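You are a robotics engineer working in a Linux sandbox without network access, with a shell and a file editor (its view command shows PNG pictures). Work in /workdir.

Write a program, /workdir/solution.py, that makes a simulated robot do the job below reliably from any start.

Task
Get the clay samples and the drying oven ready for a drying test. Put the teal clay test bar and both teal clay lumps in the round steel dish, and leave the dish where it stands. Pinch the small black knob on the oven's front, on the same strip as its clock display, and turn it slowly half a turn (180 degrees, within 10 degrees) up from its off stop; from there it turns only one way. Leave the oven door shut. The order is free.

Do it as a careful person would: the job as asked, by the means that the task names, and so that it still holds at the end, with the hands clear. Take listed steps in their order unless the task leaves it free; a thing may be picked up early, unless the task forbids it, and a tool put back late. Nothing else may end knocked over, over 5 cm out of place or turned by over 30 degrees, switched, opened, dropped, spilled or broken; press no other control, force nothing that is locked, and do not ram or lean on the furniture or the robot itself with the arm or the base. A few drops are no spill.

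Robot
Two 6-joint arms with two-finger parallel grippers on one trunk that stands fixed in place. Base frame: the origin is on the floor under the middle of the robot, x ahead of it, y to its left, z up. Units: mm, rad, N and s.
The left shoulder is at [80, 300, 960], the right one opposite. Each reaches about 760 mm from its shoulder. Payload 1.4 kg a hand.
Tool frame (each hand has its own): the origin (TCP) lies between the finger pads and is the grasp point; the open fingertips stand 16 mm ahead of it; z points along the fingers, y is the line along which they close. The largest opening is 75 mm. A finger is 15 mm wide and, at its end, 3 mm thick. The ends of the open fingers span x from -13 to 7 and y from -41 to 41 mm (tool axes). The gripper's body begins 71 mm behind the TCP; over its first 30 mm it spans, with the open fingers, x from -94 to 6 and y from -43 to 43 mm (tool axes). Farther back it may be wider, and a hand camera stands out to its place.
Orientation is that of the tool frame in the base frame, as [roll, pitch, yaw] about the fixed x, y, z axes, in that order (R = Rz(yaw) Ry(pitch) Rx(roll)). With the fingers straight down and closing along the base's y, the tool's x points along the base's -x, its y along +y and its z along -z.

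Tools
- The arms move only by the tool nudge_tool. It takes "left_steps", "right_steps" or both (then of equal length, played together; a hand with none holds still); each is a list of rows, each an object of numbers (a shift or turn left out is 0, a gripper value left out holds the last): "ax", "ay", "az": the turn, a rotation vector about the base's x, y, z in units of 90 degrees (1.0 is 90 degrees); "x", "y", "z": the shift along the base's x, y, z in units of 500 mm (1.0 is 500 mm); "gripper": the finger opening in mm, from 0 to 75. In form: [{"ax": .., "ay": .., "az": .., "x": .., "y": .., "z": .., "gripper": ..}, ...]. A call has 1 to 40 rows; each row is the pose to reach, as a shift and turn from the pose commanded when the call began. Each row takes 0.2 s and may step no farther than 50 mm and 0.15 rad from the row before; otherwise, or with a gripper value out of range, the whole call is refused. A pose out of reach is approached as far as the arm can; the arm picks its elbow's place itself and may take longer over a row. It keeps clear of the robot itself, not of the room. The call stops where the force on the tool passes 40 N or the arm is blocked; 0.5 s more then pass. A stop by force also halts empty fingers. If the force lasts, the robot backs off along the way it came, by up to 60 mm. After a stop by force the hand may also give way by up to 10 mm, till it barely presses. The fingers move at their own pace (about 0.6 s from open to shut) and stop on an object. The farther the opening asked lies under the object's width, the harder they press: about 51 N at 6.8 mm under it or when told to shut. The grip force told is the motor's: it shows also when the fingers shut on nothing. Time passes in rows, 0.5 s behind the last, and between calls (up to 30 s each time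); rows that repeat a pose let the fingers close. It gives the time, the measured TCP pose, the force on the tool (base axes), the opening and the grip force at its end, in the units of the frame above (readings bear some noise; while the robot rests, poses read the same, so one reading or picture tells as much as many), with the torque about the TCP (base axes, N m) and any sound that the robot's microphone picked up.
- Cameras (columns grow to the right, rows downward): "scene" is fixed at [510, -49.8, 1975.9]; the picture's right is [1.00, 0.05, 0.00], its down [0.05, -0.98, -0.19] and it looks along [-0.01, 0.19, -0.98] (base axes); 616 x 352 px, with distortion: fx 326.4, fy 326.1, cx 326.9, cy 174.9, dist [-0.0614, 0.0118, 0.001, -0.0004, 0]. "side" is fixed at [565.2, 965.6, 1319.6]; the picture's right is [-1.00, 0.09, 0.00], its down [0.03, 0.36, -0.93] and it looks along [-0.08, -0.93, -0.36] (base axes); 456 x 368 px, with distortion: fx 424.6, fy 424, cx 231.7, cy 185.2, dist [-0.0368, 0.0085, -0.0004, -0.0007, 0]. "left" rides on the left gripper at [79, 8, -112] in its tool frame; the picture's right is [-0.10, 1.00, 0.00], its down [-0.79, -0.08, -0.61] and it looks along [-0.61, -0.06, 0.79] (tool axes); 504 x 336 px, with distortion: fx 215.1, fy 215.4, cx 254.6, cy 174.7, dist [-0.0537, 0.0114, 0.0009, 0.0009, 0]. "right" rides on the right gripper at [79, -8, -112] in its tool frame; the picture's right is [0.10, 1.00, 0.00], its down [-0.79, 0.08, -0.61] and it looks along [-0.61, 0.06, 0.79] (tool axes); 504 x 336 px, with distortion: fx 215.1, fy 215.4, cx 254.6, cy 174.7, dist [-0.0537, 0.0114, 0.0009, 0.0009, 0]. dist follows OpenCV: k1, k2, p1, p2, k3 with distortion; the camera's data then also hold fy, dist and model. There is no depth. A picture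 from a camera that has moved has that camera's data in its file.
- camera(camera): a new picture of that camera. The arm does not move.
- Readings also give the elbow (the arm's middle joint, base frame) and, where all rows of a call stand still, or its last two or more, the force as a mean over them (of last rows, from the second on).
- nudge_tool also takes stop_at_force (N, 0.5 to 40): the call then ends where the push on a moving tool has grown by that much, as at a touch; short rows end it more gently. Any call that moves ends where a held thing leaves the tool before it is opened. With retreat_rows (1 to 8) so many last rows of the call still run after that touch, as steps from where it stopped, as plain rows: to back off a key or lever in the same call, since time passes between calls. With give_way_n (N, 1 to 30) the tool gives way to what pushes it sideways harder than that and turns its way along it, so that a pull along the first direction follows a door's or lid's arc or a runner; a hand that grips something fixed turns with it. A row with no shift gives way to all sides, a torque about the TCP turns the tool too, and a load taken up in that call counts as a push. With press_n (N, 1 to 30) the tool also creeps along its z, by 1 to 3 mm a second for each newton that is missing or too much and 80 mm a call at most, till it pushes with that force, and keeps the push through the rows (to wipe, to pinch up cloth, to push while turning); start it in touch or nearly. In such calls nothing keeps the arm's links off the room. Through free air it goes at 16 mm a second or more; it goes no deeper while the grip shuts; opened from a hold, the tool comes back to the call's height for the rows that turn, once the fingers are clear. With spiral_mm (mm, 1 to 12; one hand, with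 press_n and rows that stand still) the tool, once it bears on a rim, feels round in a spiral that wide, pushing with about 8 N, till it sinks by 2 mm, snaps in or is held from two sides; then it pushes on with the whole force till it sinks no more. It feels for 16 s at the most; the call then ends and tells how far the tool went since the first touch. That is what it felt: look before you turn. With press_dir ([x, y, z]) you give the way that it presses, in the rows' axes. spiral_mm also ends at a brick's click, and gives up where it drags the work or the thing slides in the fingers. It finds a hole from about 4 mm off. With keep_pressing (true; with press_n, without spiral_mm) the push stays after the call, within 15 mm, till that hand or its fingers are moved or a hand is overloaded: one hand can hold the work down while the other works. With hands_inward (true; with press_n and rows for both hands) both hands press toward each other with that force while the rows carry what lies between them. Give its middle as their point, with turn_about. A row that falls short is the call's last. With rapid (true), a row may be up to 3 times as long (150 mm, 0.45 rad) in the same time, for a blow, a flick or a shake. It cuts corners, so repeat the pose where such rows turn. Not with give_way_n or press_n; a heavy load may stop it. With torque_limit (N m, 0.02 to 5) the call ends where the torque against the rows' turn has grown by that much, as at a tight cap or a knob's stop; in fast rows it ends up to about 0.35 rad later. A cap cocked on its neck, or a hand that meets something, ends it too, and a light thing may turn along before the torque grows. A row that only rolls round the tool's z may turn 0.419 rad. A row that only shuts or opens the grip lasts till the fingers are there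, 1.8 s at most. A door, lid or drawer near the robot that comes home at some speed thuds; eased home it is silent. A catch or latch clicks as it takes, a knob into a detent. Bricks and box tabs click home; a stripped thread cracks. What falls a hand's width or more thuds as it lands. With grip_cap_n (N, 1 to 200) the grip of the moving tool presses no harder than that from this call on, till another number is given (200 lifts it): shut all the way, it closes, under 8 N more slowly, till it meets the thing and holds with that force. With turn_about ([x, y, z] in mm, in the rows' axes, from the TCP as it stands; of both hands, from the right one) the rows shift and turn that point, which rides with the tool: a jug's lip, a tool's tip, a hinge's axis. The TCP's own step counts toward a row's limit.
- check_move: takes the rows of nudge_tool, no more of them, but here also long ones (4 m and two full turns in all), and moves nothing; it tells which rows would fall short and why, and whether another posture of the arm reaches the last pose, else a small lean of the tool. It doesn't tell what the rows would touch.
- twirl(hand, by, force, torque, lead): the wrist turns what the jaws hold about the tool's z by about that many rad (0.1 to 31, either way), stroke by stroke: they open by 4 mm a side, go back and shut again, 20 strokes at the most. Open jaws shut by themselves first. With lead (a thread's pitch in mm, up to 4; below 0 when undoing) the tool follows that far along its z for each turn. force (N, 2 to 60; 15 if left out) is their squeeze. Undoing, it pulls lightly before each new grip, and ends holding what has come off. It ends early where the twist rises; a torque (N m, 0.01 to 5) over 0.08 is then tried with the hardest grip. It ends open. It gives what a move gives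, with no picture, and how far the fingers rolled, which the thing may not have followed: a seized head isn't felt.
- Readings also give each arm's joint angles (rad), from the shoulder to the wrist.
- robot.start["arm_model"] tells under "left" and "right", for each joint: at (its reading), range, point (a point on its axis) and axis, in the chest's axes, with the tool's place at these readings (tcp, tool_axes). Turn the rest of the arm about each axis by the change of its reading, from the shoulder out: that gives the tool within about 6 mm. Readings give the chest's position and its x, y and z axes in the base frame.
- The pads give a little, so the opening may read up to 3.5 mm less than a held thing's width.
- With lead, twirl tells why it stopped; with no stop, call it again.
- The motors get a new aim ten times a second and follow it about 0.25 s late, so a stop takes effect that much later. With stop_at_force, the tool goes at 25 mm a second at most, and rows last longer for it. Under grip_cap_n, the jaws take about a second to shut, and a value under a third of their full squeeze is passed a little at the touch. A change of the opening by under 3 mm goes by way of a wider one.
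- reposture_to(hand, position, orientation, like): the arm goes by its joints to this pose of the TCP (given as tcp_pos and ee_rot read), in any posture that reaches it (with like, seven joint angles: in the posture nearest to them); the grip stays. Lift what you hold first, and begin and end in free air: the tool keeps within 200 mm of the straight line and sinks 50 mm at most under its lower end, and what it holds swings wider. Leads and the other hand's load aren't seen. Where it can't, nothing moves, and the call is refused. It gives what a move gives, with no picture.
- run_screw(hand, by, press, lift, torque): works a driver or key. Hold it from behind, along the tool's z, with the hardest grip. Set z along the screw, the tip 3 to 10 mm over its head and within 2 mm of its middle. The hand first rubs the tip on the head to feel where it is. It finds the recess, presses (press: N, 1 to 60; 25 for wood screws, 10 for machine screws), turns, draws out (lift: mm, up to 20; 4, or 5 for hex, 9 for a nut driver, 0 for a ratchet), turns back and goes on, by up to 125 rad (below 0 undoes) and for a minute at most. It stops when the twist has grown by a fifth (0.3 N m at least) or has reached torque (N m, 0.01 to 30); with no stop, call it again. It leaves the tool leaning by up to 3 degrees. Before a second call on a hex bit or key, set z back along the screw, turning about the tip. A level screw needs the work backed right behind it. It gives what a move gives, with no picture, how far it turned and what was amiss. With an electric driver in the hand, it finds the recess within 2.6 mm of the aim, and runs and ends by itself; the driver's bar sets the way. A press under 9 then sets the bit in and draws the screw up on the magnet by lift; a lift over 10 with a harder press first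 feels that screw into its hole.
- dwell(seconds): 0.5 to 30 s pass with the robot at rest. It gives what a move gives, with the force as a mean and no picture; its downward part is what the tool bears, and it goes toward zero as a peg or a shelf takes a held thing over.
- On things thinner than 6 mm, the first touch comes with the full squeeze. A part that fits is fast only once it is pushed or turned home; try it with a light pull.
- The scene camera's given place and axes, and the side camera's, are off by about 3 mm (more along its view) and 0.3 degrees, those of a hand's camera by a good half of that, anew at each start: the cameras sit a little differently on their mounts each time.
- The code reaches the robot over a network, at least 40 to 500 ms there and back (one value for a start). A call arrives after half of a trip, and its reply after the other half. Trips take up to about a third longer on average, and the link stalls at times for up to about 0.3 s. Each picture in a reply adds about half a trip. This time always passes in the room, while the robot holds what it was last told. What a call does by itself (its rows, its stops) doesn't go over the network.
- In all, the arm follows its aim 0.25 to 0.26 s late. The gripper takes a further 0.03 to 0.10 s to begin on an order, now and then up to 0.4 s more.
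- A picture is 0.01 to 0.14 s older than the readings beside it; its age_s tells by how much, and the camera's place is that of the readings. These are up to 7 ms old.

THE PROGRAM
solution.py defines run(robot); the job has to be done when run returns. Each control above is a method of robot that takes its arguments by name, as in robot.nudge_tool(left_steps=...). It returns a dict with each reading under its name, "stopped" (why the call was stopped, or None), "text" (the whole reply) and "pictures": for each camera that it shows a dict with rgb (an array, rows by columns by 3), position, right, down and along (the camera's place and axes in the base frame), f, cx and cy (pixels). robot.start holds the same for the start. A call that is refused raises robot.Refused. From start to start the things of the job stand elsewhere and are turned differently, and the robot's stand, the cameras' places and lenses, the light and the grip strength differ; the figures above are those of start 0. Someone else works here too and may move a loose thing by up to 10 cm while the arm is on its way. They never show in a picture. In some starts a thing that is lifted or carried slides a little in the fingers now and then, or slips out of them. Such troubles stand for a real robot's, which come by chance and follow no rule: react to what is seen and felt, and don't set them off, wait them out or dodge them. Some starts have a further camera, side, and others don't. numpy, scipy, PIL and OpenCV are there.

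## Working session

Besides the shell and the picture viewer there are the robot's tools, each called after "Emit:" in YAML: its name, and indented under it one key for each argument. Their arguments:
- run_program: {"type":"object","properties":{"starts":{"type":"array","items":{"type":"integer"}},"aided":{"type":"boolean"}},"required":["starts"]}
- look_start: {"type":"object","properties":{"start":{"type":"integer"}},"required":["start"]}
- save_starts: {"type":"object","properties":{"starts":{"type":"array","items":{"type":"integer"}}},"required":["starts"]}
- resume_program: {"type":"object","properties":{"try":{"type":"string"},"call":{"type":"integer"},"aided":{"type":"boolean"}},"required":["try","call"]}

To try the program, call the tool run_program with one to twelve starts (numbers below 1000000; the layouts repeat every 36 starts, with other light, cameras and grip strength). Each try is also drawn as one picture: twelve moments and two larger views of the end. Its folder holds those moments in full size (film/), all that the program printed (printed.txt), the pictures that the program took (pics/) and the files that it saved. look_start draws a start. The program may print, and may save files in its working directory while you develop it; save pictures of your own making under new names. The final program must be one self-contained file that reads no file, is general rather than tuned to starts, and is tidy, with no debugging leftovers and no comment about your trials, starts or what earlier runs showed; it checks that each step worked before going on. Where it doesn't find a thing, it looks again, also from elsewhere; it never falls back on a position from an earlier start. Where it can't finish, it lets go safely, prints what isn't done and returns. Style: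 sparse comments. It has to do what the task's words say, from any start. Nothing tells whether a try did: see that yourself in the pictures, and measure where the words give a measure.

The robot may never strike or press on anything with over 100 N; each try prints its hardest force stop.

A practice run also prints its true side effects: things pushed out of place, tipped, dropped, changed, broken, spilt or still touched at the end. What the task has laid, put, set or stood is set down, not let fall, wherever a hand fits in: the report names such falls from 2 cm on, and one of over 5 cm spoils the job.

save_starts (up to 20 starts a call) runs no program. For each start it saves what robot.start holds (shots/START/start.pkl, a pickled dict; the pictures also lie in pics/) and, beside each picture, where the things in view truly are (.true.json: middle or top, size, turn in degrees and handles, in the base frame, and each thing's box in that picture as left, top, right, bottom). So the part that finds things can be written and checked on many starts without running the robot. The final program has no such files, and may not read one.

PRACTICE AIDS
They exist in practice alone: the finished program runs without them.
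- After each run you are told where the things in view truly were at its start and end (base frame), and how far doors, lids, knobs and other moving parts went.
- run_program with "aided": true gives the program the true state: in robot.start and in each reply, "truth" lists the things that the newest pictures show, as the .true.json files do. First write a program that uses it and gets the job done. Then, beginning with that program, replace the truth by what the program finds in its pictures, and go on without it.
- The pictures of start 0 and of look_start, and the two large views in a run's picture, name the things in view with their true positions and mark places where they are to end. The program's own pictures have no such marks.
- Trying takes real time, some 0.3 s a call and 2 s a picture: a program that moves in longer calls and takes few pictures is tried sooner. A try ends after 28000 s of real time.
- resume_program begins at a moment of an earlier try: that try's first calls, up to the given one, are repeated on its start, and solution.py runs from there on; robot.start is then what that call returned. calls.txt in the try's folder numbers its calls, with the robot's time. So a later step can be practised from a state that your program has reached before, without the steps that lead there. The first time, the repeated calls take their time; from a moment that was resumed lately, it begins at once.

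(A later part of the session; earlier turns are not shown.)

```bash
cd /workdir && cat src/3_planning.py src/4_motion.py
```

```text
FURNITURE = (STRIP, DOOR, HANDLE, SCALE, KNOB)
RISE, REACH, KNOB_OPENING = 57.0, 660.0, 52.0
HEADINGS = rad(np.arange(-180, 180, 15))
Hold = namedtuple("Hold", "tilt lean shift opening")
Transfer = namedtuple("Transfer", "merit name hand hold heading spot")
Rake = namedtuple("Rake", "merit name hand p R pull")
Strokes = namedtuple("Strokes", "merit hand tilt back spin size")


class Room:
    """Clearances to the fixtures and to loose things, which may be brushed by some millimetres."""

    def __init__(self, oven, things=(), brush=0.0, furniture=FURNITURE, surface=BENCH):
        self.oven, self.things, self.brush, self.surface = oven, dict(things), brush, surface
        self.furniture = [box for box in furniture + (BENCH,) if box != surface]

    def without(self, name):
        return Room(self.oven, [thing for thing in self.things.items() if thing[0] != name], self.brush)

    def distance(self, P):
        local = into(P, self.oven)
        near = [box_distance(local, box) for box in self.furniture] + [local[..., 1] - WALL_Y]
        near += [box_distance(P, box) for box in (TRUNK, MAST)]
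        return np.minimum.reduce(near + [thing_distance(P, *thing) + self.brush for thing in self.things.items()])

    def inland(self, P):
        """How far points are from the bench's open edges."""
        local = into(P, self.oven)
        return np.minimum(local[..., 0] - BENCH_FRONT, local[..., 1] - BENCH_END)

    def slack(self, hand, q, width, tips_may_touch=True):
        """Spare millimetres round an arm; a joint near its limit counts as a tight place."""
        room = np.array(150 * joint_room(q))
        ok = room > -3
        if ok.any():
            P, radii, doubt = arm_spheres(hand, q[ok], width)
            surface = box_distance(into(P, self.oven), self.surface) + 10 * tips_may_touch * (doubt < 2.6)
            room[ok] = np.minimum(room[ok], (np.minimum(self.distance(P), surface) - radii - doubt).min(-1))
        return np.where(ok, room, -150.0)


def best_curve(paths, slack, margin, cost):
    """Of curves (curve, step, joint) the cheapest that keeps the margin, as far as its ends do."""
    s = np.linspace(0, 1, paths.shape[1])
    first, last = np.maximum(slack[0, [0, -1]], -15) - 2
    slack[:, 0] = 99
    lack = np.maximum(np.minimum(margin, np.minimum(first + 40 * s, last + 40 * (1 - s))) - slack, 0).max(1)
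    k = np.argmin(lack + cost)
    return paths[k], lack[k]


def route(room, hand, start, goal, width, rng):
    """A smooth way through free air in joint space, or None."""
    s = np.linspace(0, 1, 25)[:, None]
    for count, size in ((1, 0), (120, 0.3), (300, 0.7)):
        bends = rng.normal(size=(count, 2, 1, 6)) * size * rng.random((count, 1, 1, 1)) * (0.6, 1, 1, 1, 1, 0.7)
        paths = start + s * (goal - start) + 3 * s * (1 - s) * ((1 - s) * bends[:, 0] + s * bends[:, 1])
        cost = 3 * np.sqrt(np.square(bends).sum((1, 2, 3)))
        path, lack = best_curve(paths, room.slack(hand, paths, width, False), 22, cost)
        if lack < 2:
            break
    return path if lack < 14 else None


def carry_route(room, hand, start, goal, width, load, rng):
    """A low, level way for a hand with a load, well within the bench's edges, or None."""
    (p0, R0), (p1, R1) = start, goal
    turn = turn_between(R0, R1)
    s = np.linspace(0, 1, 25)
    bump = 4 * s * (1 - s)
    for count, size in ((1, 0), (300, 1)):
        bends = rng.normal(size=(count, 5)) * size * rng.random((count, 1))
        round_about = (rng.random((count, 1)) < 0.3 * size) * -np.copysign(2 * np.pi, turn[2])
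        p = p0 + s[:, None] * (p1 - p0) + bump[:, None] * np.c_[70 * bends[:, :2], 10 * abs(bends[:, 2])][:, None]
        R = rot(Z, s * round_about + bump * 0.5 * bends[:, 3:4]) @ Rotation.from_rotvec(s[:, None] * turn).as_matrix()
        R = R @ R0 @ rot(Y, bump * 0.15 * bends[:, 4:])
        paths = inverse(hand, p, R)
        carried = room.distance(p[..., None, :] + load @ np.swapaxes(R, -1, -2)).min(-1)
        slack = np.minimum.reduce([room.slack(hand, paths, width), carried, 0.3 * room.inland(p)])
        path, lack = best_curve(paths, slack, 10, np.linalg.norm(bends, axis=1))
        if lack < 2:
            break
    return path if lack < 8 and np.isfinite(path).all() else None


def grip_width(name):
    return 30.0 if name == "bar" else 42.0


def pinch_pose(name, hold, place, heading):
    """Tool poses that pinch a piece at a place, with the fingertips just off what it lies on."""
    tips = np.r_[finger_points(hold.opening, 1), finger_points(hold.opening, -1)] - PINCH
    height = max(14.0 * (name == "bar"), 2 - (tips @ tool(0, hold.tilt, hold.lean)[2]).min())
    x, y, yaw, rise, pitch = np.moveaxis(np.asarray(place, float), -1, 0)
    z = BENCH_Z + rise + height - hold.shift * np.cos(heading - yaw) * np.tan(pitch)
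    centre = np.stack(np.broadcast_arrays(x, y, z), -1) + hold.shift * apply(rot(Z, heading), X)
    R = tool(heading, hold.tilt, hold.lean)
    return centre - R @ PINCH, R


def way_out(R, rise=0.0):
    """From a pinch to carrying height: straight up in the dish, else back along the fingers too."""
    return (RISE - min(rise, DISH_FLOOR)) * Z - (0 if rise else 0.8 * RISE) * R[..., 2] * (1, 1, 0)


def pinch_slack(room, hand, name, hold, place, heading, width):
    p, R = pinch_pose(name, hold, place, heading)
    way = way_out(R, place[..., 3].max())
    slack = 150 * joint_room(inverse(hand, p + way, R))
    for part in (0, 0.4, 1):
        ok = slack > -14
        slack[ok] = np.minimum(slack[ok], room.slack(hand, inverse(hand, (p + part * way)[ok], R[ok]), width))
    return slack


def holds(name):
    """Ways to hold a piece, with what speaks against each."""
    bar = name == "bar"
    leans, shifts = ((0, -10, 10, -19, 19), (0, -15, 15, -28, 28, -37, 37)) if bar else ((0, -9, 9), (-2,))
    for tilt, lean, shift, narrow in itertools.product((-15, 0, 10, 20, 30, 38, 45, 51, 55), leans, shifts, (0, 1)):
        cost = abs(tilt - 20) / 20 + (lean / (9 if bar else 3.5)) ** 2 + (shift / 17) ** 2 + 2.5 * narrow
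        yield Hold(rad(tilt), rad(lean), shift, (56.0 if bar else 70.0) - 12 * narrow), cost


def merit(slack):
    return np.minimum(slack, 7) + 0.15 * np.minimum(slack, 20)


def places(xy, yaw, rise=0.0):
    return np.c_[xy, yaw, np.full(len(xy), rise), np.zeros(len(xy))]


def dish_slots(name, dish, contents, waiting):
    """Places in the dish, with their clearance, that leave room for the waiting pieces."""
    x, y = grid(*[np.arange(-44, 45, 4.0)] * 2)
    level = BENCH_Z + DISH_FLOOR + 12
    spots = np.c_[x, y, np.full_like(x, level)][np.hypot(x, y) < 46] + (dish[0], dish[1], 0)
    yaw, along, aside = grid(HEADINGS[:12], (-7, 0, 7), (-21, -14, -7, 0, 7, 14, 21))
    bars = places(dish[:2] + apply(rot(Z, yaw), np.c_[along, aside, 0 * yaw])[:, :2], yaw, DISH_FLOOR)
    bar_room = DISH_FLOOR_R + 1 - np.hypot(50 + abs(along), 15 + abs(aside))
    reach = np.min([np.linalg.norm(spots[:, :2] - ARM_BASE[hand][:2], axis=1) for hand in HANDS], 0)
    lump_room = np.minimum(DISH_FLOOR_R + 2 - LUMP_R - np.linalg.norm(spots[:, :2] - dish[:2], axis=1), REACH - reach)
    for other, place in contents.items():
        lump_room = np.minimum(lump_room, thing_distance(spots, other, place) - LUMP_R)
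        bar_room = np.minimum(bar_room, [thing_distance(np.r_[place[:2], level], "bar", bar) - LUMP_R for bar in bars])
    apart = np.linalg.norm(spots[:, None] - spots, axis=2) - 2 * LUMP_R
    beside = np.array([thing_distance(spots, "bar", bar) - LUMP_R for bar in bars])

    def with_another(room):
        return np.minimum(room, np.minimum(apart, room).max(1))

    if name == "bar":
        for k, room in enumerate(np.minimum(beside, lump_room) if waiting else ()):
            bar_room[k] = min(bar_room[k], (with_another(room) if len(waiting) > 1 else room).max())
        keep = np.argsort(-bar_room)[:100]
        return np.r_[bars[keep], bars[keep] + (0, 0, np.pi, 0, 0)], np.tile(bar_room[keep], 2)
    if "bar" in waiting:
        lump_room = np.minimum(lump_room, np.minimum(beside, bar_room[:, None]).max(0))
    if set(waiting) - {"bar"}:
        lump_room = with_another(lump_room)
    k, heading = grid(np.argsort(-lump_room)[:40], HEADINGS)
    return places(spots[k, :2], heading, DISH_FLOOR), lump_room[k]


def drop_slack(room, hand, name, hold, slots, width):
    """A light touch inside the dish does no harm, so the fingers are allowed a little more."""
    spots, clearance = slots
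    inside = pinch_slack(room, hand, name, hold, spots, spots[:, 2], width + 8)
    return np.minimum(inside + 2, clearance + 4 + room.brush)


def relay_spots(room, name):
    """Free places in the middle of the bench."""
    x, y, heading = grid((-172, -145, -115, -85), np.arange(-60, 620, 40.0), HEADINGS)
    spots = places(out_of(np.c_[x, y, 0 * x], room.oven)[:, :2], heading)
    shape = corners((-50, 0, 50), (-15, 15), [0]) if name == "bar" else ring(LUMP_R, 0, 8)
    P = np.c_[spots[:, :2], np.full(len(x), BENCH_Z + 15)][:, None] + shape @ np.swapaxes(rot(Z, heading), 1, 2)
    outside = np.linalg.norm(spots[:, :2] - room.things["dish"][:2], axis=1) > DISH_R
    return spots[outside & (room.distance(P).min(1) > 28) & (room.inland(P).min(1) > 22)]


def plan_transfers(room, name, place, slots):
    """Ways to bring a piece into the dish, or to a spot from which that can be done; the best first."""
    headings = place[2] + np.array([0, np.pi]) if name == "bar" else HEADINGS
    width = grip_width(name)
    picks, plans = [], []
    for hand, (hold, cost) in itertools.product(HANDS, holds(name)):
        slack = pinch_slack(room, hand, name, hold, place, headings, hold.opening)
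        value = merit(slack) - 0.5 * abs(wrap(headings - np.arctan2(*(place[:2] - ARM_BASE[hand][:2])[::-1])))
        if slack.max() > -2:
            picks.append((value.max() - cost, hand, hold, headings[np.argmax(value)]))
    picks.sort(key=lambda pick: -pick[0])
    for hand in HANDS:
        for value, _, hold, heading in [pick for pick in picks if pick[1] == hand][:25]:
            slack = drop_slack(room, hand, name, hold, slots, width).max()
            if slack > -10:
                plans.append(Transfer(value + merit(slack), name, hand, hold, heading, None))
    spots = relay_spots(room, name)
    if picks and len(spots) and max([plan.merit for plan in plans], default=-99) < picks[0][0] + 4:
        onward = np.full(len(spots), -99.0)
        for hand, (hold, cost) in itertools.product(HANDS, holds(name)):
            if cost < 1.6 and abs(hold.shift) < 5 and not hold.lean:
                drop = drop_slack(room, hand, name, hold, slots, width).max()
                if drop > -10:
                    pick = pinch_slack(room, hand, name, hold, spots, spots[:, 2], hold.opening)
                    onward = np.maximum(onward, merit(pick - 4) + merit(drop) - cost)
        same = np.linalg.norm(spots[:, None, :2] - spots[:, :2], axis=2) < 1
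        if name == "bar":
            same &= abs(wrap(spots[:, None, 2] - spots[:, 2], np.pi)) < 0.01
        onward = np.where(same, onward, -99).max(1)
        onward -= 0.03 * np.maximum(90 - room.inland(np.c_[spots[:, :2], spots[:, 3]]), 0)
        for value, hand, hold, heading in picks[:6]:
            put = pinch_slack(room, hand, name, hold, spots, spots[:, 2], width + 14)
            total = merit(put) + onward - 0.3 * abs(wrap(spots[:, 2] - heading))
            k = np.argmax(np.where(put > 0, total, -999))
            if put[k] > 0 and onward[k] > -15:
                plans.append(Transfer(value + total[k] - 25, name, hand, hold, heading, spots[k]))
    return sorted(plans, key=lambda plan: -plan.merit)


def plan_rake(room, name, place):
    """For a piece that no hand can pinch: shut fingertips reach over it and draw it onto the open bench."""
    half = np.array([50.0, 15.0] if name == "bar" else [14.0, 14.0])
    options = []
    for hand, along, way, over in itertools.product(HANDS, (-35, 0, 35) if name == "bar" else (0,), HEADINGS[::2], (5, -6)):
        back = rot(Z, way) @ X
        start = out_of((along, 0, BENCH_Z + (25 if name == "bar" else 19)), place)
        local = -back @ frame(place)[0]
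        edge = ((half * np.sign(local[:2] + 1e-9) - (along, 0)) / (local[:2] + 1e-9)).min()
        tip = start - (edge + over) * back - 3 * (over > 0) * Z
        pull = 65 * back
        swept = out_of(SHAPES[name], place) + np.linspace(0.4, 1, 3)[:, None, None] * pull
        gain = np.linalg.norm(start - ARM_BASE[hand]) - np.linalg.norm(start + pull - ARM_BASE[hand])
        free = min(room.distance(swept).min(), room.inland(swept).min() - 25)
        if free < 0 or edge > 30:
            continue
        heading, tilt, roll = grid(way + np.pi + rad([-40, -20, 0, 20, 40]), rad(np.arange(25, 71, 5)), rad(np.arange(-90, 91, 30)))
        R = tool(heading, tilt) @ rot(Z, roll)
        tips = apply(R[:, None], finger_points(0, 1)[:2])
        p = tip - tips[np.arange(len(R)), tips[..., 2].argmin(1)]
        slack = np.minimum.reduce([room.slack(hand, inverse(hand, p + d, R), 0) for d in (0, pull, 30 * Z + 0.3 * pull)])
        value = merit(slack) - 3 * tilt - 2 * abs(heading - way - np.pi) + over / 4 + gain / 15 + min(free, 30) / 6
        k = np.argmax(value)
        if slack[k] > -2:
            options.append(Rake(value[k], name, hand, p[k], R[k], pull))
    return max(options, key=lambda option: option.merit, default=None)


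def rest_joints(hand, oven):
    """A folded arm, turned away from the bench as far as that is needed."""
    side = 1 if hand == "left" else -1
    q = np.array([[side * az, -0.55, 2.3, 0.25, 0, 0] for az in rad([0, 20, 40, 60, 90, 120, 135])])
    gap = BENCH_FRONT - into(forward(hand, q)[0], oven)[:, 0]
    return q[np.argmax(np.minimum(gap, 90) + np.minimum(Room(oven).slack(hand, q, OPEN), 40) - 5 * abs(q[:, 0]))]


def lookout(room, hand, target):
    """Joints at which the hand's camera sees a point of the bench with the oven behind it, or None."""
    turn, tilt, back, up = grid(rad(np.arange(-75, 76, 15)), rad([25, 35, 45]), (70, 110, 160), (110, 140))
    heading = room.oven[2] + turn
    p = np.r_[target[:2], BENCH_Z] - back[:, None] * apply(rot(Z, heading), X) + up[:, None] * Z
    q = inverse(hand, p, tool(heading, tilt))
    slack = room.slack(hand, q, OPEN, False)
    k = np.argmax(np.minimum(slack, 45) - 12 * abs(turn) - 20 * abs(tilt - rad(35)) - abs(back - 110) / 15)
    return q[k] if slack[k] > 28 else None


def knob_pose(oven, tilt, spin, back):
    """Tool poses that pinch the knob's round body, spun about its axis and drawn back along it."""
    R = rot(Z, oven[2]) @ rot(X, spin) @ tool(0, tilt)
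    return out_of((-11 - back, 0, KNOB_Z), oven) - R @ (0, 0, 12), R


def plan_strokes(oven, things):
    """The way of turning the knob that has the most room, in few strokes."""
    room = Room(oven, things, 0, FURNITURE[:-1], STRIP)
    tilts, spins = rad(np.arange(50, 91, 2.5)), rad(np.arange(-120, 121, 5))
    tilt, spin = np.meshgrid(tilts, spins, indexing="ij")
    options = []
    for hand, back in itertools.product(HANDS, (0, 2)):
        ways = [inverse(hand, *knob_pose(oven, tilt, spin, back + d)) for d in (0, 15, 35)]
        slack = room.slack(hand, np.array(ways), KNOB_OPENING).min(0)
        for size in (65, 50, 40):
            worst = np.lib.stride_tricks.sliding_window_view(slack, size // 5 + 1, axis=1).min(2)
            value = merit(worst) - abs(spins[:worst.shape[1]] + rad(size) / 2) - 2 * abs(tilts[:, None] - rad(62))
            i, j = np.unravel_index(np.argmax(value), value.shape)
            options.append(Strokes(value[i, j] + size / 8 - back / 2, hand, tilts[i], back, spins[j], rad(size)))
    return max(options)
class Trouble(Exception):
    """A step did not work out."""


class Arm:
    """Moves an arm by its true joint angles, leading each joint by its sag and its friction."""

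    FRICTION = rad([0.2, 0.75, 0.42, 0.33, 0.3, 0.27])
    SAG_UNDER_BAR = rad([0, -0.55, -0.15, -0.6, 0, 0])

    def __init__(self, robot, belief, hand):
        self.robot, self.belief, self.hand = robot, belief, hand
        self.read(robot.start)
        self.aim = self.joints.copy()
        self.sag = np.zeros(6)
        self.weight = 0.0
        self.load = None
        self.calibrated = False

    def read(self, reply):
        j, side = reply[self.hand + "_joint angles"], 1 if self.hand == "right" else -1
        self.joints = np.array([side * j[0], j[1], j[3], j[4], side * (np.pi / 2 - j[5]), side * j[6]])
        self.width = reply[self.hand + "_gripper_width"]

    @property
    def q(self):
        return self.joints + self.belief.offset(self.hand)

    @property
    def pose(self):
        return forward(self.hand, self.q)

    def lead(self, joints, way):
        reach = np.linalg.norm((forward(self.hand, joints)[0] - ARM_BASE[self.hand])[:2])
        return self.sag + self.weight * self.SAG_UNDER_BAR + way * self.FRICTION * (1, reach / 550, 1, 1, 1, 1)

    def send(self, aims, opening=None, **options):
        p, R = forward(self.hand, np.vstack([self.aim, aims]))
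        steps = np.c_[(p[1:] - p[0]) / 500, turn_between(R[0], R[1:]) / (np.pi / 2)]
        grip = {} if opening is None else {"gripper": float(np.clip(opening, 0, OPEN))}
        rows = [dict(zip(("x", "y", "z", "ax", "ay", "az"), step), **grip) for step in steps.tolist()]
        try:
            reply, before = self.robot.nudge_tool(**{self.hand + "_steps": rows}, **options), self.joints
        except self.robot.Refused as refusal:
            raise Trouble(f"a move of the {self.hand} arm was refused ({refusal})") from refusal
        self.read(reply)
        self.belief.moved(self.hand, self.joints - before)
        self.aim = aims[-1]
        if reply["stopped"]:
            self.aim = self.joints.copy()
            self.sag[:] = 0
            raise Trouble(f"the {self.hand} arm was stopped ({reply['stopped']})")

    def grip(self, opening, force=200):
        self.send(np.tile(self.aim, (4, 1)), opening, grip_cap_n=force)

    def follow(self, path, speed, opening=None):
        """Eases along a path of joint angles, at up to speed mm/s."""
        if not np.isfinite(path).all():
            raise Trouble(f"a pose is out of the {self.hand} arm's reach")
        time = np.r_[0, np.cumsum(np.maximum(self.effort(path, 300), 250 * abs(np.diff(path, axis=0)).max(1)))] / speed
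        s = np.linspace(0, 1, int(np.ceil(1.4 * time[-1] / 0.2)) + 2)[1:]
        eased = (s - 0.4 * np.sin(2 * np.pi * s) / (2 * np.pi)) * time[-1]
        goals = np.array([np.interp(eased, time, joint) for joint in path.T]).T - self.belief.offset(self.hand)
        aims, at, way, start = [self.aim], self.joints, np.zeros(6), self.joints
        for goal in goals:
            moving = abs(goal - at) > 2e-3
            way, at = np.where(moving, np.sign(goal - at), way), np.where(moving, goal, at)
            aim = np.where(moving, goal + self.lead(goal, way), aims[-1])
            parts = int(self.effort(np.array([aims[-1], aim]), 330)[0] / 45) + 1
            aims.extend(np.linspace(aims[-1], aim, parts + 1)[1:])
        for chunk in np.array_split(np.array(aims[1:]), (len(aims) + 38) // 40):
            self.send(chunk, opening)
        surprise = np.clip(self.aim - self.joints - self.lead(self.joints, way), -0.012, 0.012)
        self.sag += 0.35 * surprise * (way * (self.joints - start) > 0.03)

    def effort(self, path, lever):
        p, R = forward(self.hand, path)
        return np.maximum(np.linalg.norm(np.diff(p, axis=0), axis=1), lever * np.linalg.norm(turn_between(R[:-1], R[1:]), axis=1))

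    def line(self, p, R, speed, opening=None):
        (p0, R0), s = self.pose, np.linspace(0, 1, 9)[:, None]
        turns = Rotation.from_rotvec(s * turn_between(R0, R)).as_matrix()
        self.follow(inverse(self.hand, p0 + s * (p - p0), turns @ R0, nearest=True), speed, opening)

    def miss(self, p, R, q=None):
        """How far the tool is from a pose, with turns counted as millimetres too."""
        at, axes = forward(self.hand, self.q if q is None else q)
        return np.concatenate([p - at, 90 * turn_between(axes, R)], -1)

    def step(self, p, R):
        """A short, damped move towards a pose, which takes up most of the joints' friction."""
        miss = self.miss(p, R)
        J = (miss - self.miss(p, R, self.q + 1e-4 * np.eye(6))).T / 1e-4
        change = np.linalg.solve(J.T @ J + 30**2 * np.eye(6), J.T @ miss)
        way = np.sign(change) * (abs(change) * np.linalg.norm(J, axis=0) > 0.7)
        slack = way * np.maximum(way * (self.joints + self.lead(self.joints, 0.8 * way) - self.aim), 0)
        aim = np.clip(self.aim + 0.95 * change + slack, *(self.joints + change + self.lead(self.joints, 0) + d for d in (-0.035, 0.035)))
        self.send(np.linspace(self.aim, aim, 3 + int(self.effort(np.array([self.aim, aim]), 330)[0] / 12))[1:])

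    def settle(self, p, R, tolerance, tries=4):
        """Corrects what friction has left of a move, and gives the distance that remains."""
        for _ in range(tries):
            if np.linalg.norm(self.miss(p, R)) < tolerance:
                break
            self.step(p, R)
        return np.linalg.norm(self.miss(p, R))

    def approach(self, p, R, tolerance):
        """Goes to a pose in short steps and stops where it is held up. Gives the distance left."""
        start = self.pose[0]
        for goal in np.linspace(start, p, int(np.linalg.norm(p - start) / 11) + 2)[1:]:
            self.step(goal, R)
            if self.settle(goal, R, 5, 2) > 7:
                return np.linalg.norm(self.miss(p, R))
        return self.settle(p, R, tolerance, 2)
```

```bash
cd /workdir && cat src/5_job.py; cat dev/hook.py; cat dev/common.py
```

```text
class Job:
    def __init__(self, robot):
        self.robot, self.belief = robot, Belief()
        self.arms = {hand: Arm(robot, self.belief, hand) for hand in HANDS}
        self.contents = {}
        self.rng = np.random.default_rng(1)

    # Looking

    def view(self, camera):
        picture = self.robot.camera(camera=camera)["pictures"][camera]
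        joints, widths, loads = ({hand: getattr(arm, key) for hand, arm in self.arms.items()} for key in ("joints", "width", "load"))
        return View(camera, picture, joints, widths, loads)

    @property
    def loose(self):
        return [name for name in CLAY if name in self.belief.known]

    def room(self):
        things = [(name, self.belief[name], 0) for name in sorted(self.belief.known - {"oven"})]
        return Room(self.belief["oven"], things + [(name, place, DISH_FLOOR) for name, place in self.contents.items()])

    def find_workplace(self):
        for _ in range(2):
            view = self.view("scene")
            score, place = find_oven(self.belief, view)[0]
            self.belief.put("oven", place, 8)
            fits = self.belief.observe(view)
            for arm in self.arms.values():
                self.park(arm)
            if score > 45 and fits:
                return

    def look_out(self, arm, target):
        """A picture of a point on the bench from the hand's camera, if the arm gets there."""
        q = lookout(self.room(), arm.hand, target)
        if q is not None:
            self.travel(arm, q, OPEN)
            view = self.view(arm.hand)
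            return view if self.belief.observe(view) else None

    def calibrate(self, arm):
        """Learns the arm's joint errors from views of the oven's front."""
        targets = out_of([(-70, y, 0) for y in (0, 160, 300, 420)], self.belief["oven"])
        good = 0
        for target in sorted(targets, key=lambda t: np.linalg.norm(t[:2] - ARM_BASE[arm.hand][:2])):
            good += self.look_out(arm, target) is not None
            if good == 2:
                break
        if not good:
            raise Trouble(f"the {arm.hand} hand's camera does not make out the oven")
        arm.calibrated = True

    def take_stock(self, view):
        """Adds what a picture shows to what is known of the dish and the clay."""
        belief = self.belief
        if "dish" not in belief.known:
            score, place = find_dish(belief, view)
            if score < 0.38:
                return
            belief.put("dish", place)
        for is_bar, place in find_clay(belief, view):
            places = [belief[name] for name in self.loose] + list(self.contents.values())
            free = [name for name in (("bar",) if is_bar else LUMPS) if name not in self.loose + list(self.contents)]
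            if not free or any(np.linalg.norm(place[:2] - other[:2]) < 25 for other in places):
                continue
            if np.linalg.norm(place[:2] - belief["dish"][:2]) < DISH_FLOOR_R:
                self.contents[free[0]] = place
            else:
                belief.put(free[0], place, 8)
        belief.observe(view)
        for name in self.loose + ["dish"]:
            belief.put(name, belief[name], 4)

    def survey(self):
        """Finds the dish and the clay anew: from above, and with the hands if something is missing."""
        for arm in self.arms.values():
            self.park(arm)
        self.belief.known, self.contents = {"oven"}, {}
        self.take_stock(self.view("scene"))
        targets = [(-110, y, 0) for y in (80, 240, 400, 560, -70, 720)] + [(60, 480, 0)]
        for target in out_of(targets * 2, self.belief["oven"]):
            if len(self.loose) + len(self.contents) == len(CLAY):
                break
            arm = min(self.arms.values(), key=lambda a: np.linalg.norm(target[:2] - ARM_BASE[a.hand][:2]))
            self.use(arm)
            view = self.look_out(arm, target)
            if view is not None:
                self.take_stock(view)
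        if "dish" not in self.belief.known:
            raise Trouble("the dish was not found")

    # Moving

    def travel(self, arm, q, opening):
        path = route(self.room(), arm.hand, arm.q, q, opening, self.rng)
        if path is None:
            raise Trouble(f"the {arm.hand} arm has no free way")
        arm.follow(path, 200, opening)

    def park(self, arm):
        rest = rest_joints(arm.hand, self.belief["oven"])
        if abs(arm.q - rest).max() > 0.15:
            self.travel(arm, rest, arm.width)

    def use(self, arm):
        for other in self.arms.values():
            if other is not arm:
                self.park(other)
        if not arm.calibrated:
            self.calibrate(arm)

    # The clay

    def slots(self, name):
        waiting = [other for other in CLAY if other != name and other not in self.contents]
        return dish_slots(name, self.belief["dish"], self.contents.items(), waiting)

    def target(self, plan, width):
        """The pose in which a held piece is let go, and the way from there to carrying height."""
        spot, floor = plan.spot, 0.0
        if spot is None:
            slots, floor = self.slots(plan.name), DISH_FLOOR
            slack = drop_slack(self.room().without(plan.name), plan.hand, plan.name, plan.hold, slots, width)
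            spot = slots[0][np.argmax(merit(slack) - 0.3 * abs(wrap(slots[0][:, 2] - plan.heading)))]
        p, R = pinch_pose(plan.name, plan.hold, spot, spot[2], floor)
        return p, R, way_out(R, floor)

    def next_transfer(self):
        """The best transfer for which there is a way to carry the piece, the bar's if possible."""
        plans = []
        for name in self.loose:
            room = self.room().without(name)
            for plan in plan_transfers(room, name, self.belief[name], self.slots(name))[:5]:
                p, R = pinch_pose(name, plan.hold, self.belief[name], plan.heading)
                end, end_R, way = self.target(plan, grip_width(name))
                if carry_route(room, plan.hand, (p + way_out(R), R), (end + way, end_R), grip_width(name),
                               load_points(name, plan.hold), self.rng) is not None:
                    plans.append((plan.merit + 30 * (name == "bar"), plan))
                    break
        return max(plans, key=lambda entry: entry[0])[1] if plans else None

    def pick(self, arm, plan):
        name, hold, belief = plan.name, plan.hold, self.belief

        def grasp():
            heading = plan.heading + (wrap(belief[name][2] - plan.heading, np.pi) if name == "bar" else 0)
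            return pinch_pose(name, hold, belief[name], heading)

        p, R = grasp()
        self.travel(arm, inverse(arm.hand, p + way_out(R), R), hold.opening)
        for _ in range(3):
            belief.put(name, belief[name], 6)
            if belief.observe(self.view(arm.hand)).get(name, 0) < 0.5:
                raise Trouble(f"the {name} is no longer where it was")
            before, (p, R) = p, grasp()
            arm.settle(p + way_out(R), R, 3, 2)
            if np.linalg.norm(p - before) < 6:
                break
        arm.line(p + 0.55 * way_out(R), R, 60)
        if arm.approach(p, R, 2.0) > 10:
            raise Trouble(f"the fingers do not get round the {name}")
        arm.grip(0)
        if arm.width < 15:
            raise Trouble(f"the fingers missed the {name}")
        arm.load, arm.weight = load_points(name, hold), 1.0 if name == "bar" else 0.35
        belief.known.discard(name)
        way = way_out(R)
        for part in (0, 0.3, 0.6, 1):
            top = p + way * (part, part, 1)
            if self.room().slack(arm.hand, inverse(arm.hand, top, R), arm.width) > 8:
                break
        arm.line(top, R, 70)
        self.check_load(arm)

    def check_load(self, arm):
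        if arm.width < 15:
            raise Trouble(f"the {arm.hand} hand has lost its load")

    def check_dish(self, view):
        """Follows the dish if it has been moved; says whether the picture shows it."""
        belief, old = self.belief, self.belief["dish"]
        score, place = find_dish(belief, view)
        if score > 0.42 and np.linalg.norm(place - old) > 10:
            belief.put("dish", place)
            self.contents = {name: at + place - old for name, at in self.contents.items()}
        return belief.observe(view).get("dish", 0) > 0.55

    def set_down(self, arm, plan):
        for _ in range(3):
            p, R, way = self.target(plan, arm.width + 2)
            path = carry_route(self.room(), arm.hand, arm.pose, (p + way, R), arm.width, arm.load, self.rng)
            if path is None:
                raise Trouble(f"there is no way to carry the {plan.name}")
            arm.follow(path, 130)
            self.check_load(arm)
            before = self.belief["dish"]
            self.check_dish(self.view(arm.hand))
            shift = self.belief["dish"] - before
            if plan.spot is not None or np.linalg.norm(shift) < 8:
                break
        if plan.spot is None:
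            p = p + shift
        arm.settle(p + way, R, 2.5)
        arm.approach(p, R, 2.5)
        self.let_go(arm, way)

    def let_go(self, arm, way):
        arm.load, arm.weight = None, 0.0
        arm.grip(arm.width + 10)
        p, R = arm.pose
        arm.line(p + way, R, 70)

    def load_dish(self):
        for _ in range(14):
            self.survey()
            plan = self.next_transfer()
            if plan is None:
                return
            arm = self.arms[plan.hand]
            self.use(arm)
            try:
                self.pick(arm, plan)
                self.set_down(arm, plan)
            except Trouble as trouble:
                print(f"Starting over, as {trouble}.")
                self.recover(arm)

    def recover(self, arm):
        """Puts down what the hand still holds and draws it up out of harm's way."""
        p, R = arm.pose
        arm.load, arm.weight = None, 0.0
        arm.grip(max(arm.width + 10, 50))
        arm.line(p + way_out(R) * np.clip((BENCH_Z + 80 - p[2]) / RISE, 0, 1), R, 70)

    # The knob

    def read_knob(self, arm):
        view = self.view(arm.hand)
        self.belief.observe(view)
        angle = knob_angle(self.belief, view)
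        if angle is not None:
            self.belief.knob_angle = angle
        return self.belief.knob_angle

    def turn_knob(self):
        room = self.room()
        plan = plan_strokes(Room(room.oven, room.things, FURNITURE[:-1], STRIP))
        arm = self.arms[plan.hand]
        self.use(arm)

        def pose(spin, back=0.0):
            return knob_pose(self.belief["oven"], plan.tilt, spin, plan.back + back)

        self.travel(arm, inverse(arm.hand, *pose(plan.spin, 35)), KNOB_OPENING)
        for _ in range(10):
            rest = np.pi - self.read_knob(arm)
            if abs(rest) < rad(4):
                break
            stroke = rest / np.ceil(abs(rest) / plan.size)
            first = plan.spin + (plan.size - stroke) / 2
            arm.follow(inverse(arm.hand, *pose(np.linspace(self.spin(arm), first, 12), 35)), 150)
            arm.settle(*pose(first, 35), 3, 1)
            self.belief.observe(self.view(arm.hand))
            arm.settle(*pose(first, 26), 2.5)
            if arm.approach(*pose(first), 2.5) < 6:
                arm.grip(0)
                if abs(arm.width - 2 * KNOB_R) < 6:
                    before = self.spin(arm)
                    arm.follow(inverse(arm.hand, *pose(before + np.linspace(0, stroke, 14))), 75)
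                    self.belief.knob_angle += self.spin(arm) - before
                arm.grip(KNOB_OPENING)
            arm.line(*pose(self.spin(arm), 35), 60)
        self.park(arm)

    def spin(self, arm):
        closing = rot(Z, -self.belief["oven"][2]) @ arm.pose[1][:, 1]
        return np.arctan2(closing[2], closing[1])


def grip_width(name):
    return 30.0 if name == "bar" else 42.0


def run(robot):
    job = Job(robot)
    job.find_workplace()
    job.load_dish()
    job.turn_knob()
import pickle, sys, time, traceback
np.set_printoptions(precision=1, suppress=True, linewidth=200)
class Spy:
    def __init__(s, robot):
        s.r, s.start, s.Refused, s.log, s.n, s.truth, s.clock = robot, robot.start, robot.Refused, [('start', None, robot.start)], 0, {}, 0
        s.note(robot.start)
    def note(s, rd):
        s.clock = rd.get('clock', s.clock)
        k = 0
        for t in rd.get('truth') or []:
            n = t['name']
            if n == 'clay lump': n += str(k); k += 1
            s.truth[n] = t
    def __getattr__(s, name):
        def call(**kw):
            rd = getattr(s.r, name)(**kw); s.n += 1
            s.log.append((name, kw, {k: v for k, v in rd.items() if k != 'text'})); s.note(rd)
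            if name == 'nudge_tool':
                h = 'left' if 'left_steps' in kw else 'right'
                if VERBOSE or rd['stopped']: print('      #%d t%.0f %s rows %d tcp' % (s.n, s.clock, h[0], len(kw[h + '_steps'])), np.array(rd[h + '_tcp_pos']), 'F', np.array(rd[h + '_ft_force']), 'w', rd[h + '_gripper_width'], rd[h + '_finger_force'], rd['stopped'] or '', rd.get('sounds', '') or '')
            return rd
        return call
VERBOSE = True
def short(x):
    if isinstance(x, Arm): return x.hand
    if isinstance(x, View): return 'view:' + x.name
    if isinstance(x, Transfer): return 'T(%.1f %s %s t%.0f l%.0f s%d o%d h%.0f %s)' % (x.merit, x.name, x.hand, *np.degrees(x.hold[:2]), *x.hold[2:], np.degrees(x.heading), x.spot)
    if isinstance(x, dict): return '{' + ' '.join('%s:%s' % (str(k)[:4], short(v)) for k, v in sorted(x.items())) + '}'
    if isinstance(x, (float, np.floating)): return '%.2f' % x
    if isinstance(x, (list, tuple)): return '[' + ' '.join(map(short, x)) + ']'
    if isinstance(x, np.ndarray) and x.ndim > 1: return 'arr'
    if isinstance(x, Belief): return ''
    return str(x)
def trace(owner, name, before=True, after=None):
    f = owner[name] if isinstance(owner, dict) else getattr(owner, name)
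    def g(*a, **k):
        args = ' '.join(short(x) for x in (a if isinstance(owner, dict) else a[1:]))
        if before: print('#%d t%.0f %s(%s)' % (SPY.n, SPY.clock, name, args))
        r = f(*a, **k)
        if not before or r is not None or after: print('   #%d %s(%s) -> %s %s' % (SPY.n, name, args, short(r), after(*a) if after else ''))
        return r
    if isinstance(owner, dict): owner[name] = g
    else: setattr(owner, name, g)
def truths(*a):
    return 'TRUE ' + ' '.join('%s%s' % (n.split()[-1], t['centre'] + [t.get('yaw'), t.get('tilt')] if 'dial' not in n else t.get('now')) for n, t in SPY.truth.items() if n[:4] in ('clay', 'stee'))
def stock(job, *a):
    return short({n: job.belief[n] * (1, 1, 57.3) for n in job.belief.known}) + ' in ' + short(job.contents) + '\n      ' + truths()
for n in ('calibrate', 'park', 'recover', 'turn_knob', 'let_go', 'drag', 'look_out'):
    if hasattr(Job, n): trace(Job, n)
for n in ('survey', 'pick', 'set_down'): trace(Job, n, True, stock)
trace(Job, 'read_knob', False, lambda j, *a: 'deg %.1f true %s' % (np.degrees(j.belief.knob_angle), [t.get('now') for n, t in SPY.truth.items() if 'dial' in n]))
trace(Job, 'check_dish', False)
trace(Belief, 'observe', False, lambda b, v: ('off %s tcp %s' % (np.degrees(b.offset(v.name)), forward(v.name, v.joints[v.name] + b.offset(v.name))[0] - forward(v.name, v.joints[v.name])[0])) if v.name in HANDS else '')
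trace(Arm, 'approach', False, lambda a, p, *r: 'err %s sag %s' % (a.pose[0] - p, np.degrees(a.sag)))
OBS = []
def keep_observe(f):
    def g(b, v, *a, **k):
        fr, callers = sys._getframe(1), []
        while fr: callers.append(fr.f_code.co_name); fr = fr.f_back
        n = max(i for i, l in enumerate(SPY.log) if l[0] == 'camera' and l[1]['camera'] == v.name)
        e = dict(n=n, name=v.name, x=b.x.copy(), P=b.P.copy(), slot=b.slot, known=set(b.known), knob=b.knob_angle, joints=v.joints, widths=v.widths, loads=v.loads, truth=dict(SPY.truth), callers=callers)
        e['res'] = f(b, v, *a, **k); e['x1'], e['P1'] = b.x.copy(), b.P.copy(); OBS.append(e)
        return e['res']
    return g
Belief.observe = keep_observe(Belief.observe)
def keep_send(f):
    def g(arm, *a, **k):
        try: return f(arm, *a, **k)
        finally:
            if arm.load is not None and arm.width > 15:
                p, R = arm.pose
                t = min((t for n, t in SPY.truth.items() if 'clay' in n), key=lambda t: np.linalg.norm(np.array(t['centre']) - p))
                d = np.array(t['centre']) - p; h = np.arctan2(R[1, 2], R[0, 2])
                print('         held', t['name'][5:], (d @ rot(Z, h)), 'tilt', t.get('tilt'))
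    return g
Arm.send = keep_send(Arm.send)
for n in ('find_dish', 'find_clay', 'plan_strokes'): trace(globals(), n, False)
if 'knob_angle' not in globals():
    def knob_angle(belief, view):
        return np.radians([t for n, t in SPY.truth.items() if 'dial' in n][0]['now'])
real_run = run
def run(robot):
    global SPY
    out = sys.stdout
    if not globals().get('REPLAY'): sys.stdout = open('trace.txt', 'w')
    SPY = Spy(robot); t = time.process_time()
    try:
        real_run(SPY)
    except Exception:
        traceback.print_exc(file=sys.stdout); print(traceback.format_exc()[-300:], file=out)
    finally:
        print('END calls %d clock %.0f cpu %.0f' % (SPY.n, SPY.clock, time.process_time() - t)); sys.stdout.flush(); sys.stdout = out
        if not globals().get('REPLAY'): pickle.dump(SPY.log, open('log.pkl', 'wb')); pickle.dump(OBS, open('obs.pkl', 'wb'))
import sys,glob,os,pickle,json
sys.path.insert(0,'/workdir/dev'); sys.path.insert(0,'/workdir')
import numpy as np
np.set_printoptions(precision=2,suppress=True,linewidth=170)
from cam import shot
from tools_mont import mont
SRC='\n\n'.join(open(f).read() for f in sorted(glob.glob('/workdir/src/*.py')))
exec(compile(SRC,'SRC','exec'))
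def truth_places(T):
    out={};k=0
    for t in T:
        c=t['centre']
        if 'dial' in t['name']: out['oven']=np.array([t['pivot'][0],t['pivot'][1],np.arctan2(t['axis'][1],t['axis'][0]),0,0])
        elif 'test bar' in t['name']: out['bar']=np.array([c[0],c[1],np.radians(t['yaw']),0,0])
        elif 'dish' in t['name']: out['dish']=np.array([c[0],c[1],0.,0,0])
        elif 'lump' in t['name']: out[LUMPS[k]]=np.array([c[0],c[1],0.,0,0]); k+=1
    return out
ALL=sorted(int(s) for s in os.listdir('/workdir/shots'))
def rd_joints(h,rd):
    j=rd[h+"_joint angles"]; s=1 if h=="right" else -1
    return np.array([s*j[0],j[1],j[3],j[4],-s*(j[5]-np.pi/2),s*j[6]])
def mkview(name,pic,st): return View(name,pic,{h:rd_joints(h,st) for h in HANDS},{h:st[h+'_gripper_width'] for h in HANDS},dict.fromkeys(HANDS))
def drawfit(b,v,scale=1):
    im=v.rgb[:,:,::-1].copy(); fr=b.free_pixels(v); im[fr<.5]=im[fr<.5]*.6+(90,0,0); im=cv2.resize(im.clip(0,255).astype(np.uint8),None,fx=scale,fy=scale)
    m=b.linearise(v,b.x,4)
    if m is not None:
        for u in m[0]: cv2.circle(im,tuple(((u+.5)*scale).astype(int).tolist()),1 if scale>1 else 0,(0,0,255),-1)
    return im
def pics(run):
    log=pickle.load(open(f'/workdir/runs/{run}/log.pkl','rb'))
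    for k,(tag,rd) in enumerate(log):
        if 'left_tcp_pos' in rd: st=rd
        for h in('left','right'):
            if tag.startswith('pic '+h): yield h,rd['pictures'][h],st
from replay import replay
def restore(e,after=False):
    b=Belief(); x,P=(e['x1'],e['P1']) if after else (e['x'],e['P'])
    src=[];dst=[]
    for k,s in e['slot'].items():
        if k in b.slot:
            n=min(s.stop-s.start,b.slot[k].stop-b.slot[k].start); src+=list(range(s.start,s.start+n)); dst+=list(range(b.slot[k].start,b.slot[k].start+n))
    b.x[dst]=x[src]; b.P[np.ix_(dst,dst)]=P[np.ix_(src,src)]; b.known=set(e['known']); b.knob_angle=e['knob']
    return b,View(e['name'],e['pic'],e['joints'],e['widths'],e['loads'])
```

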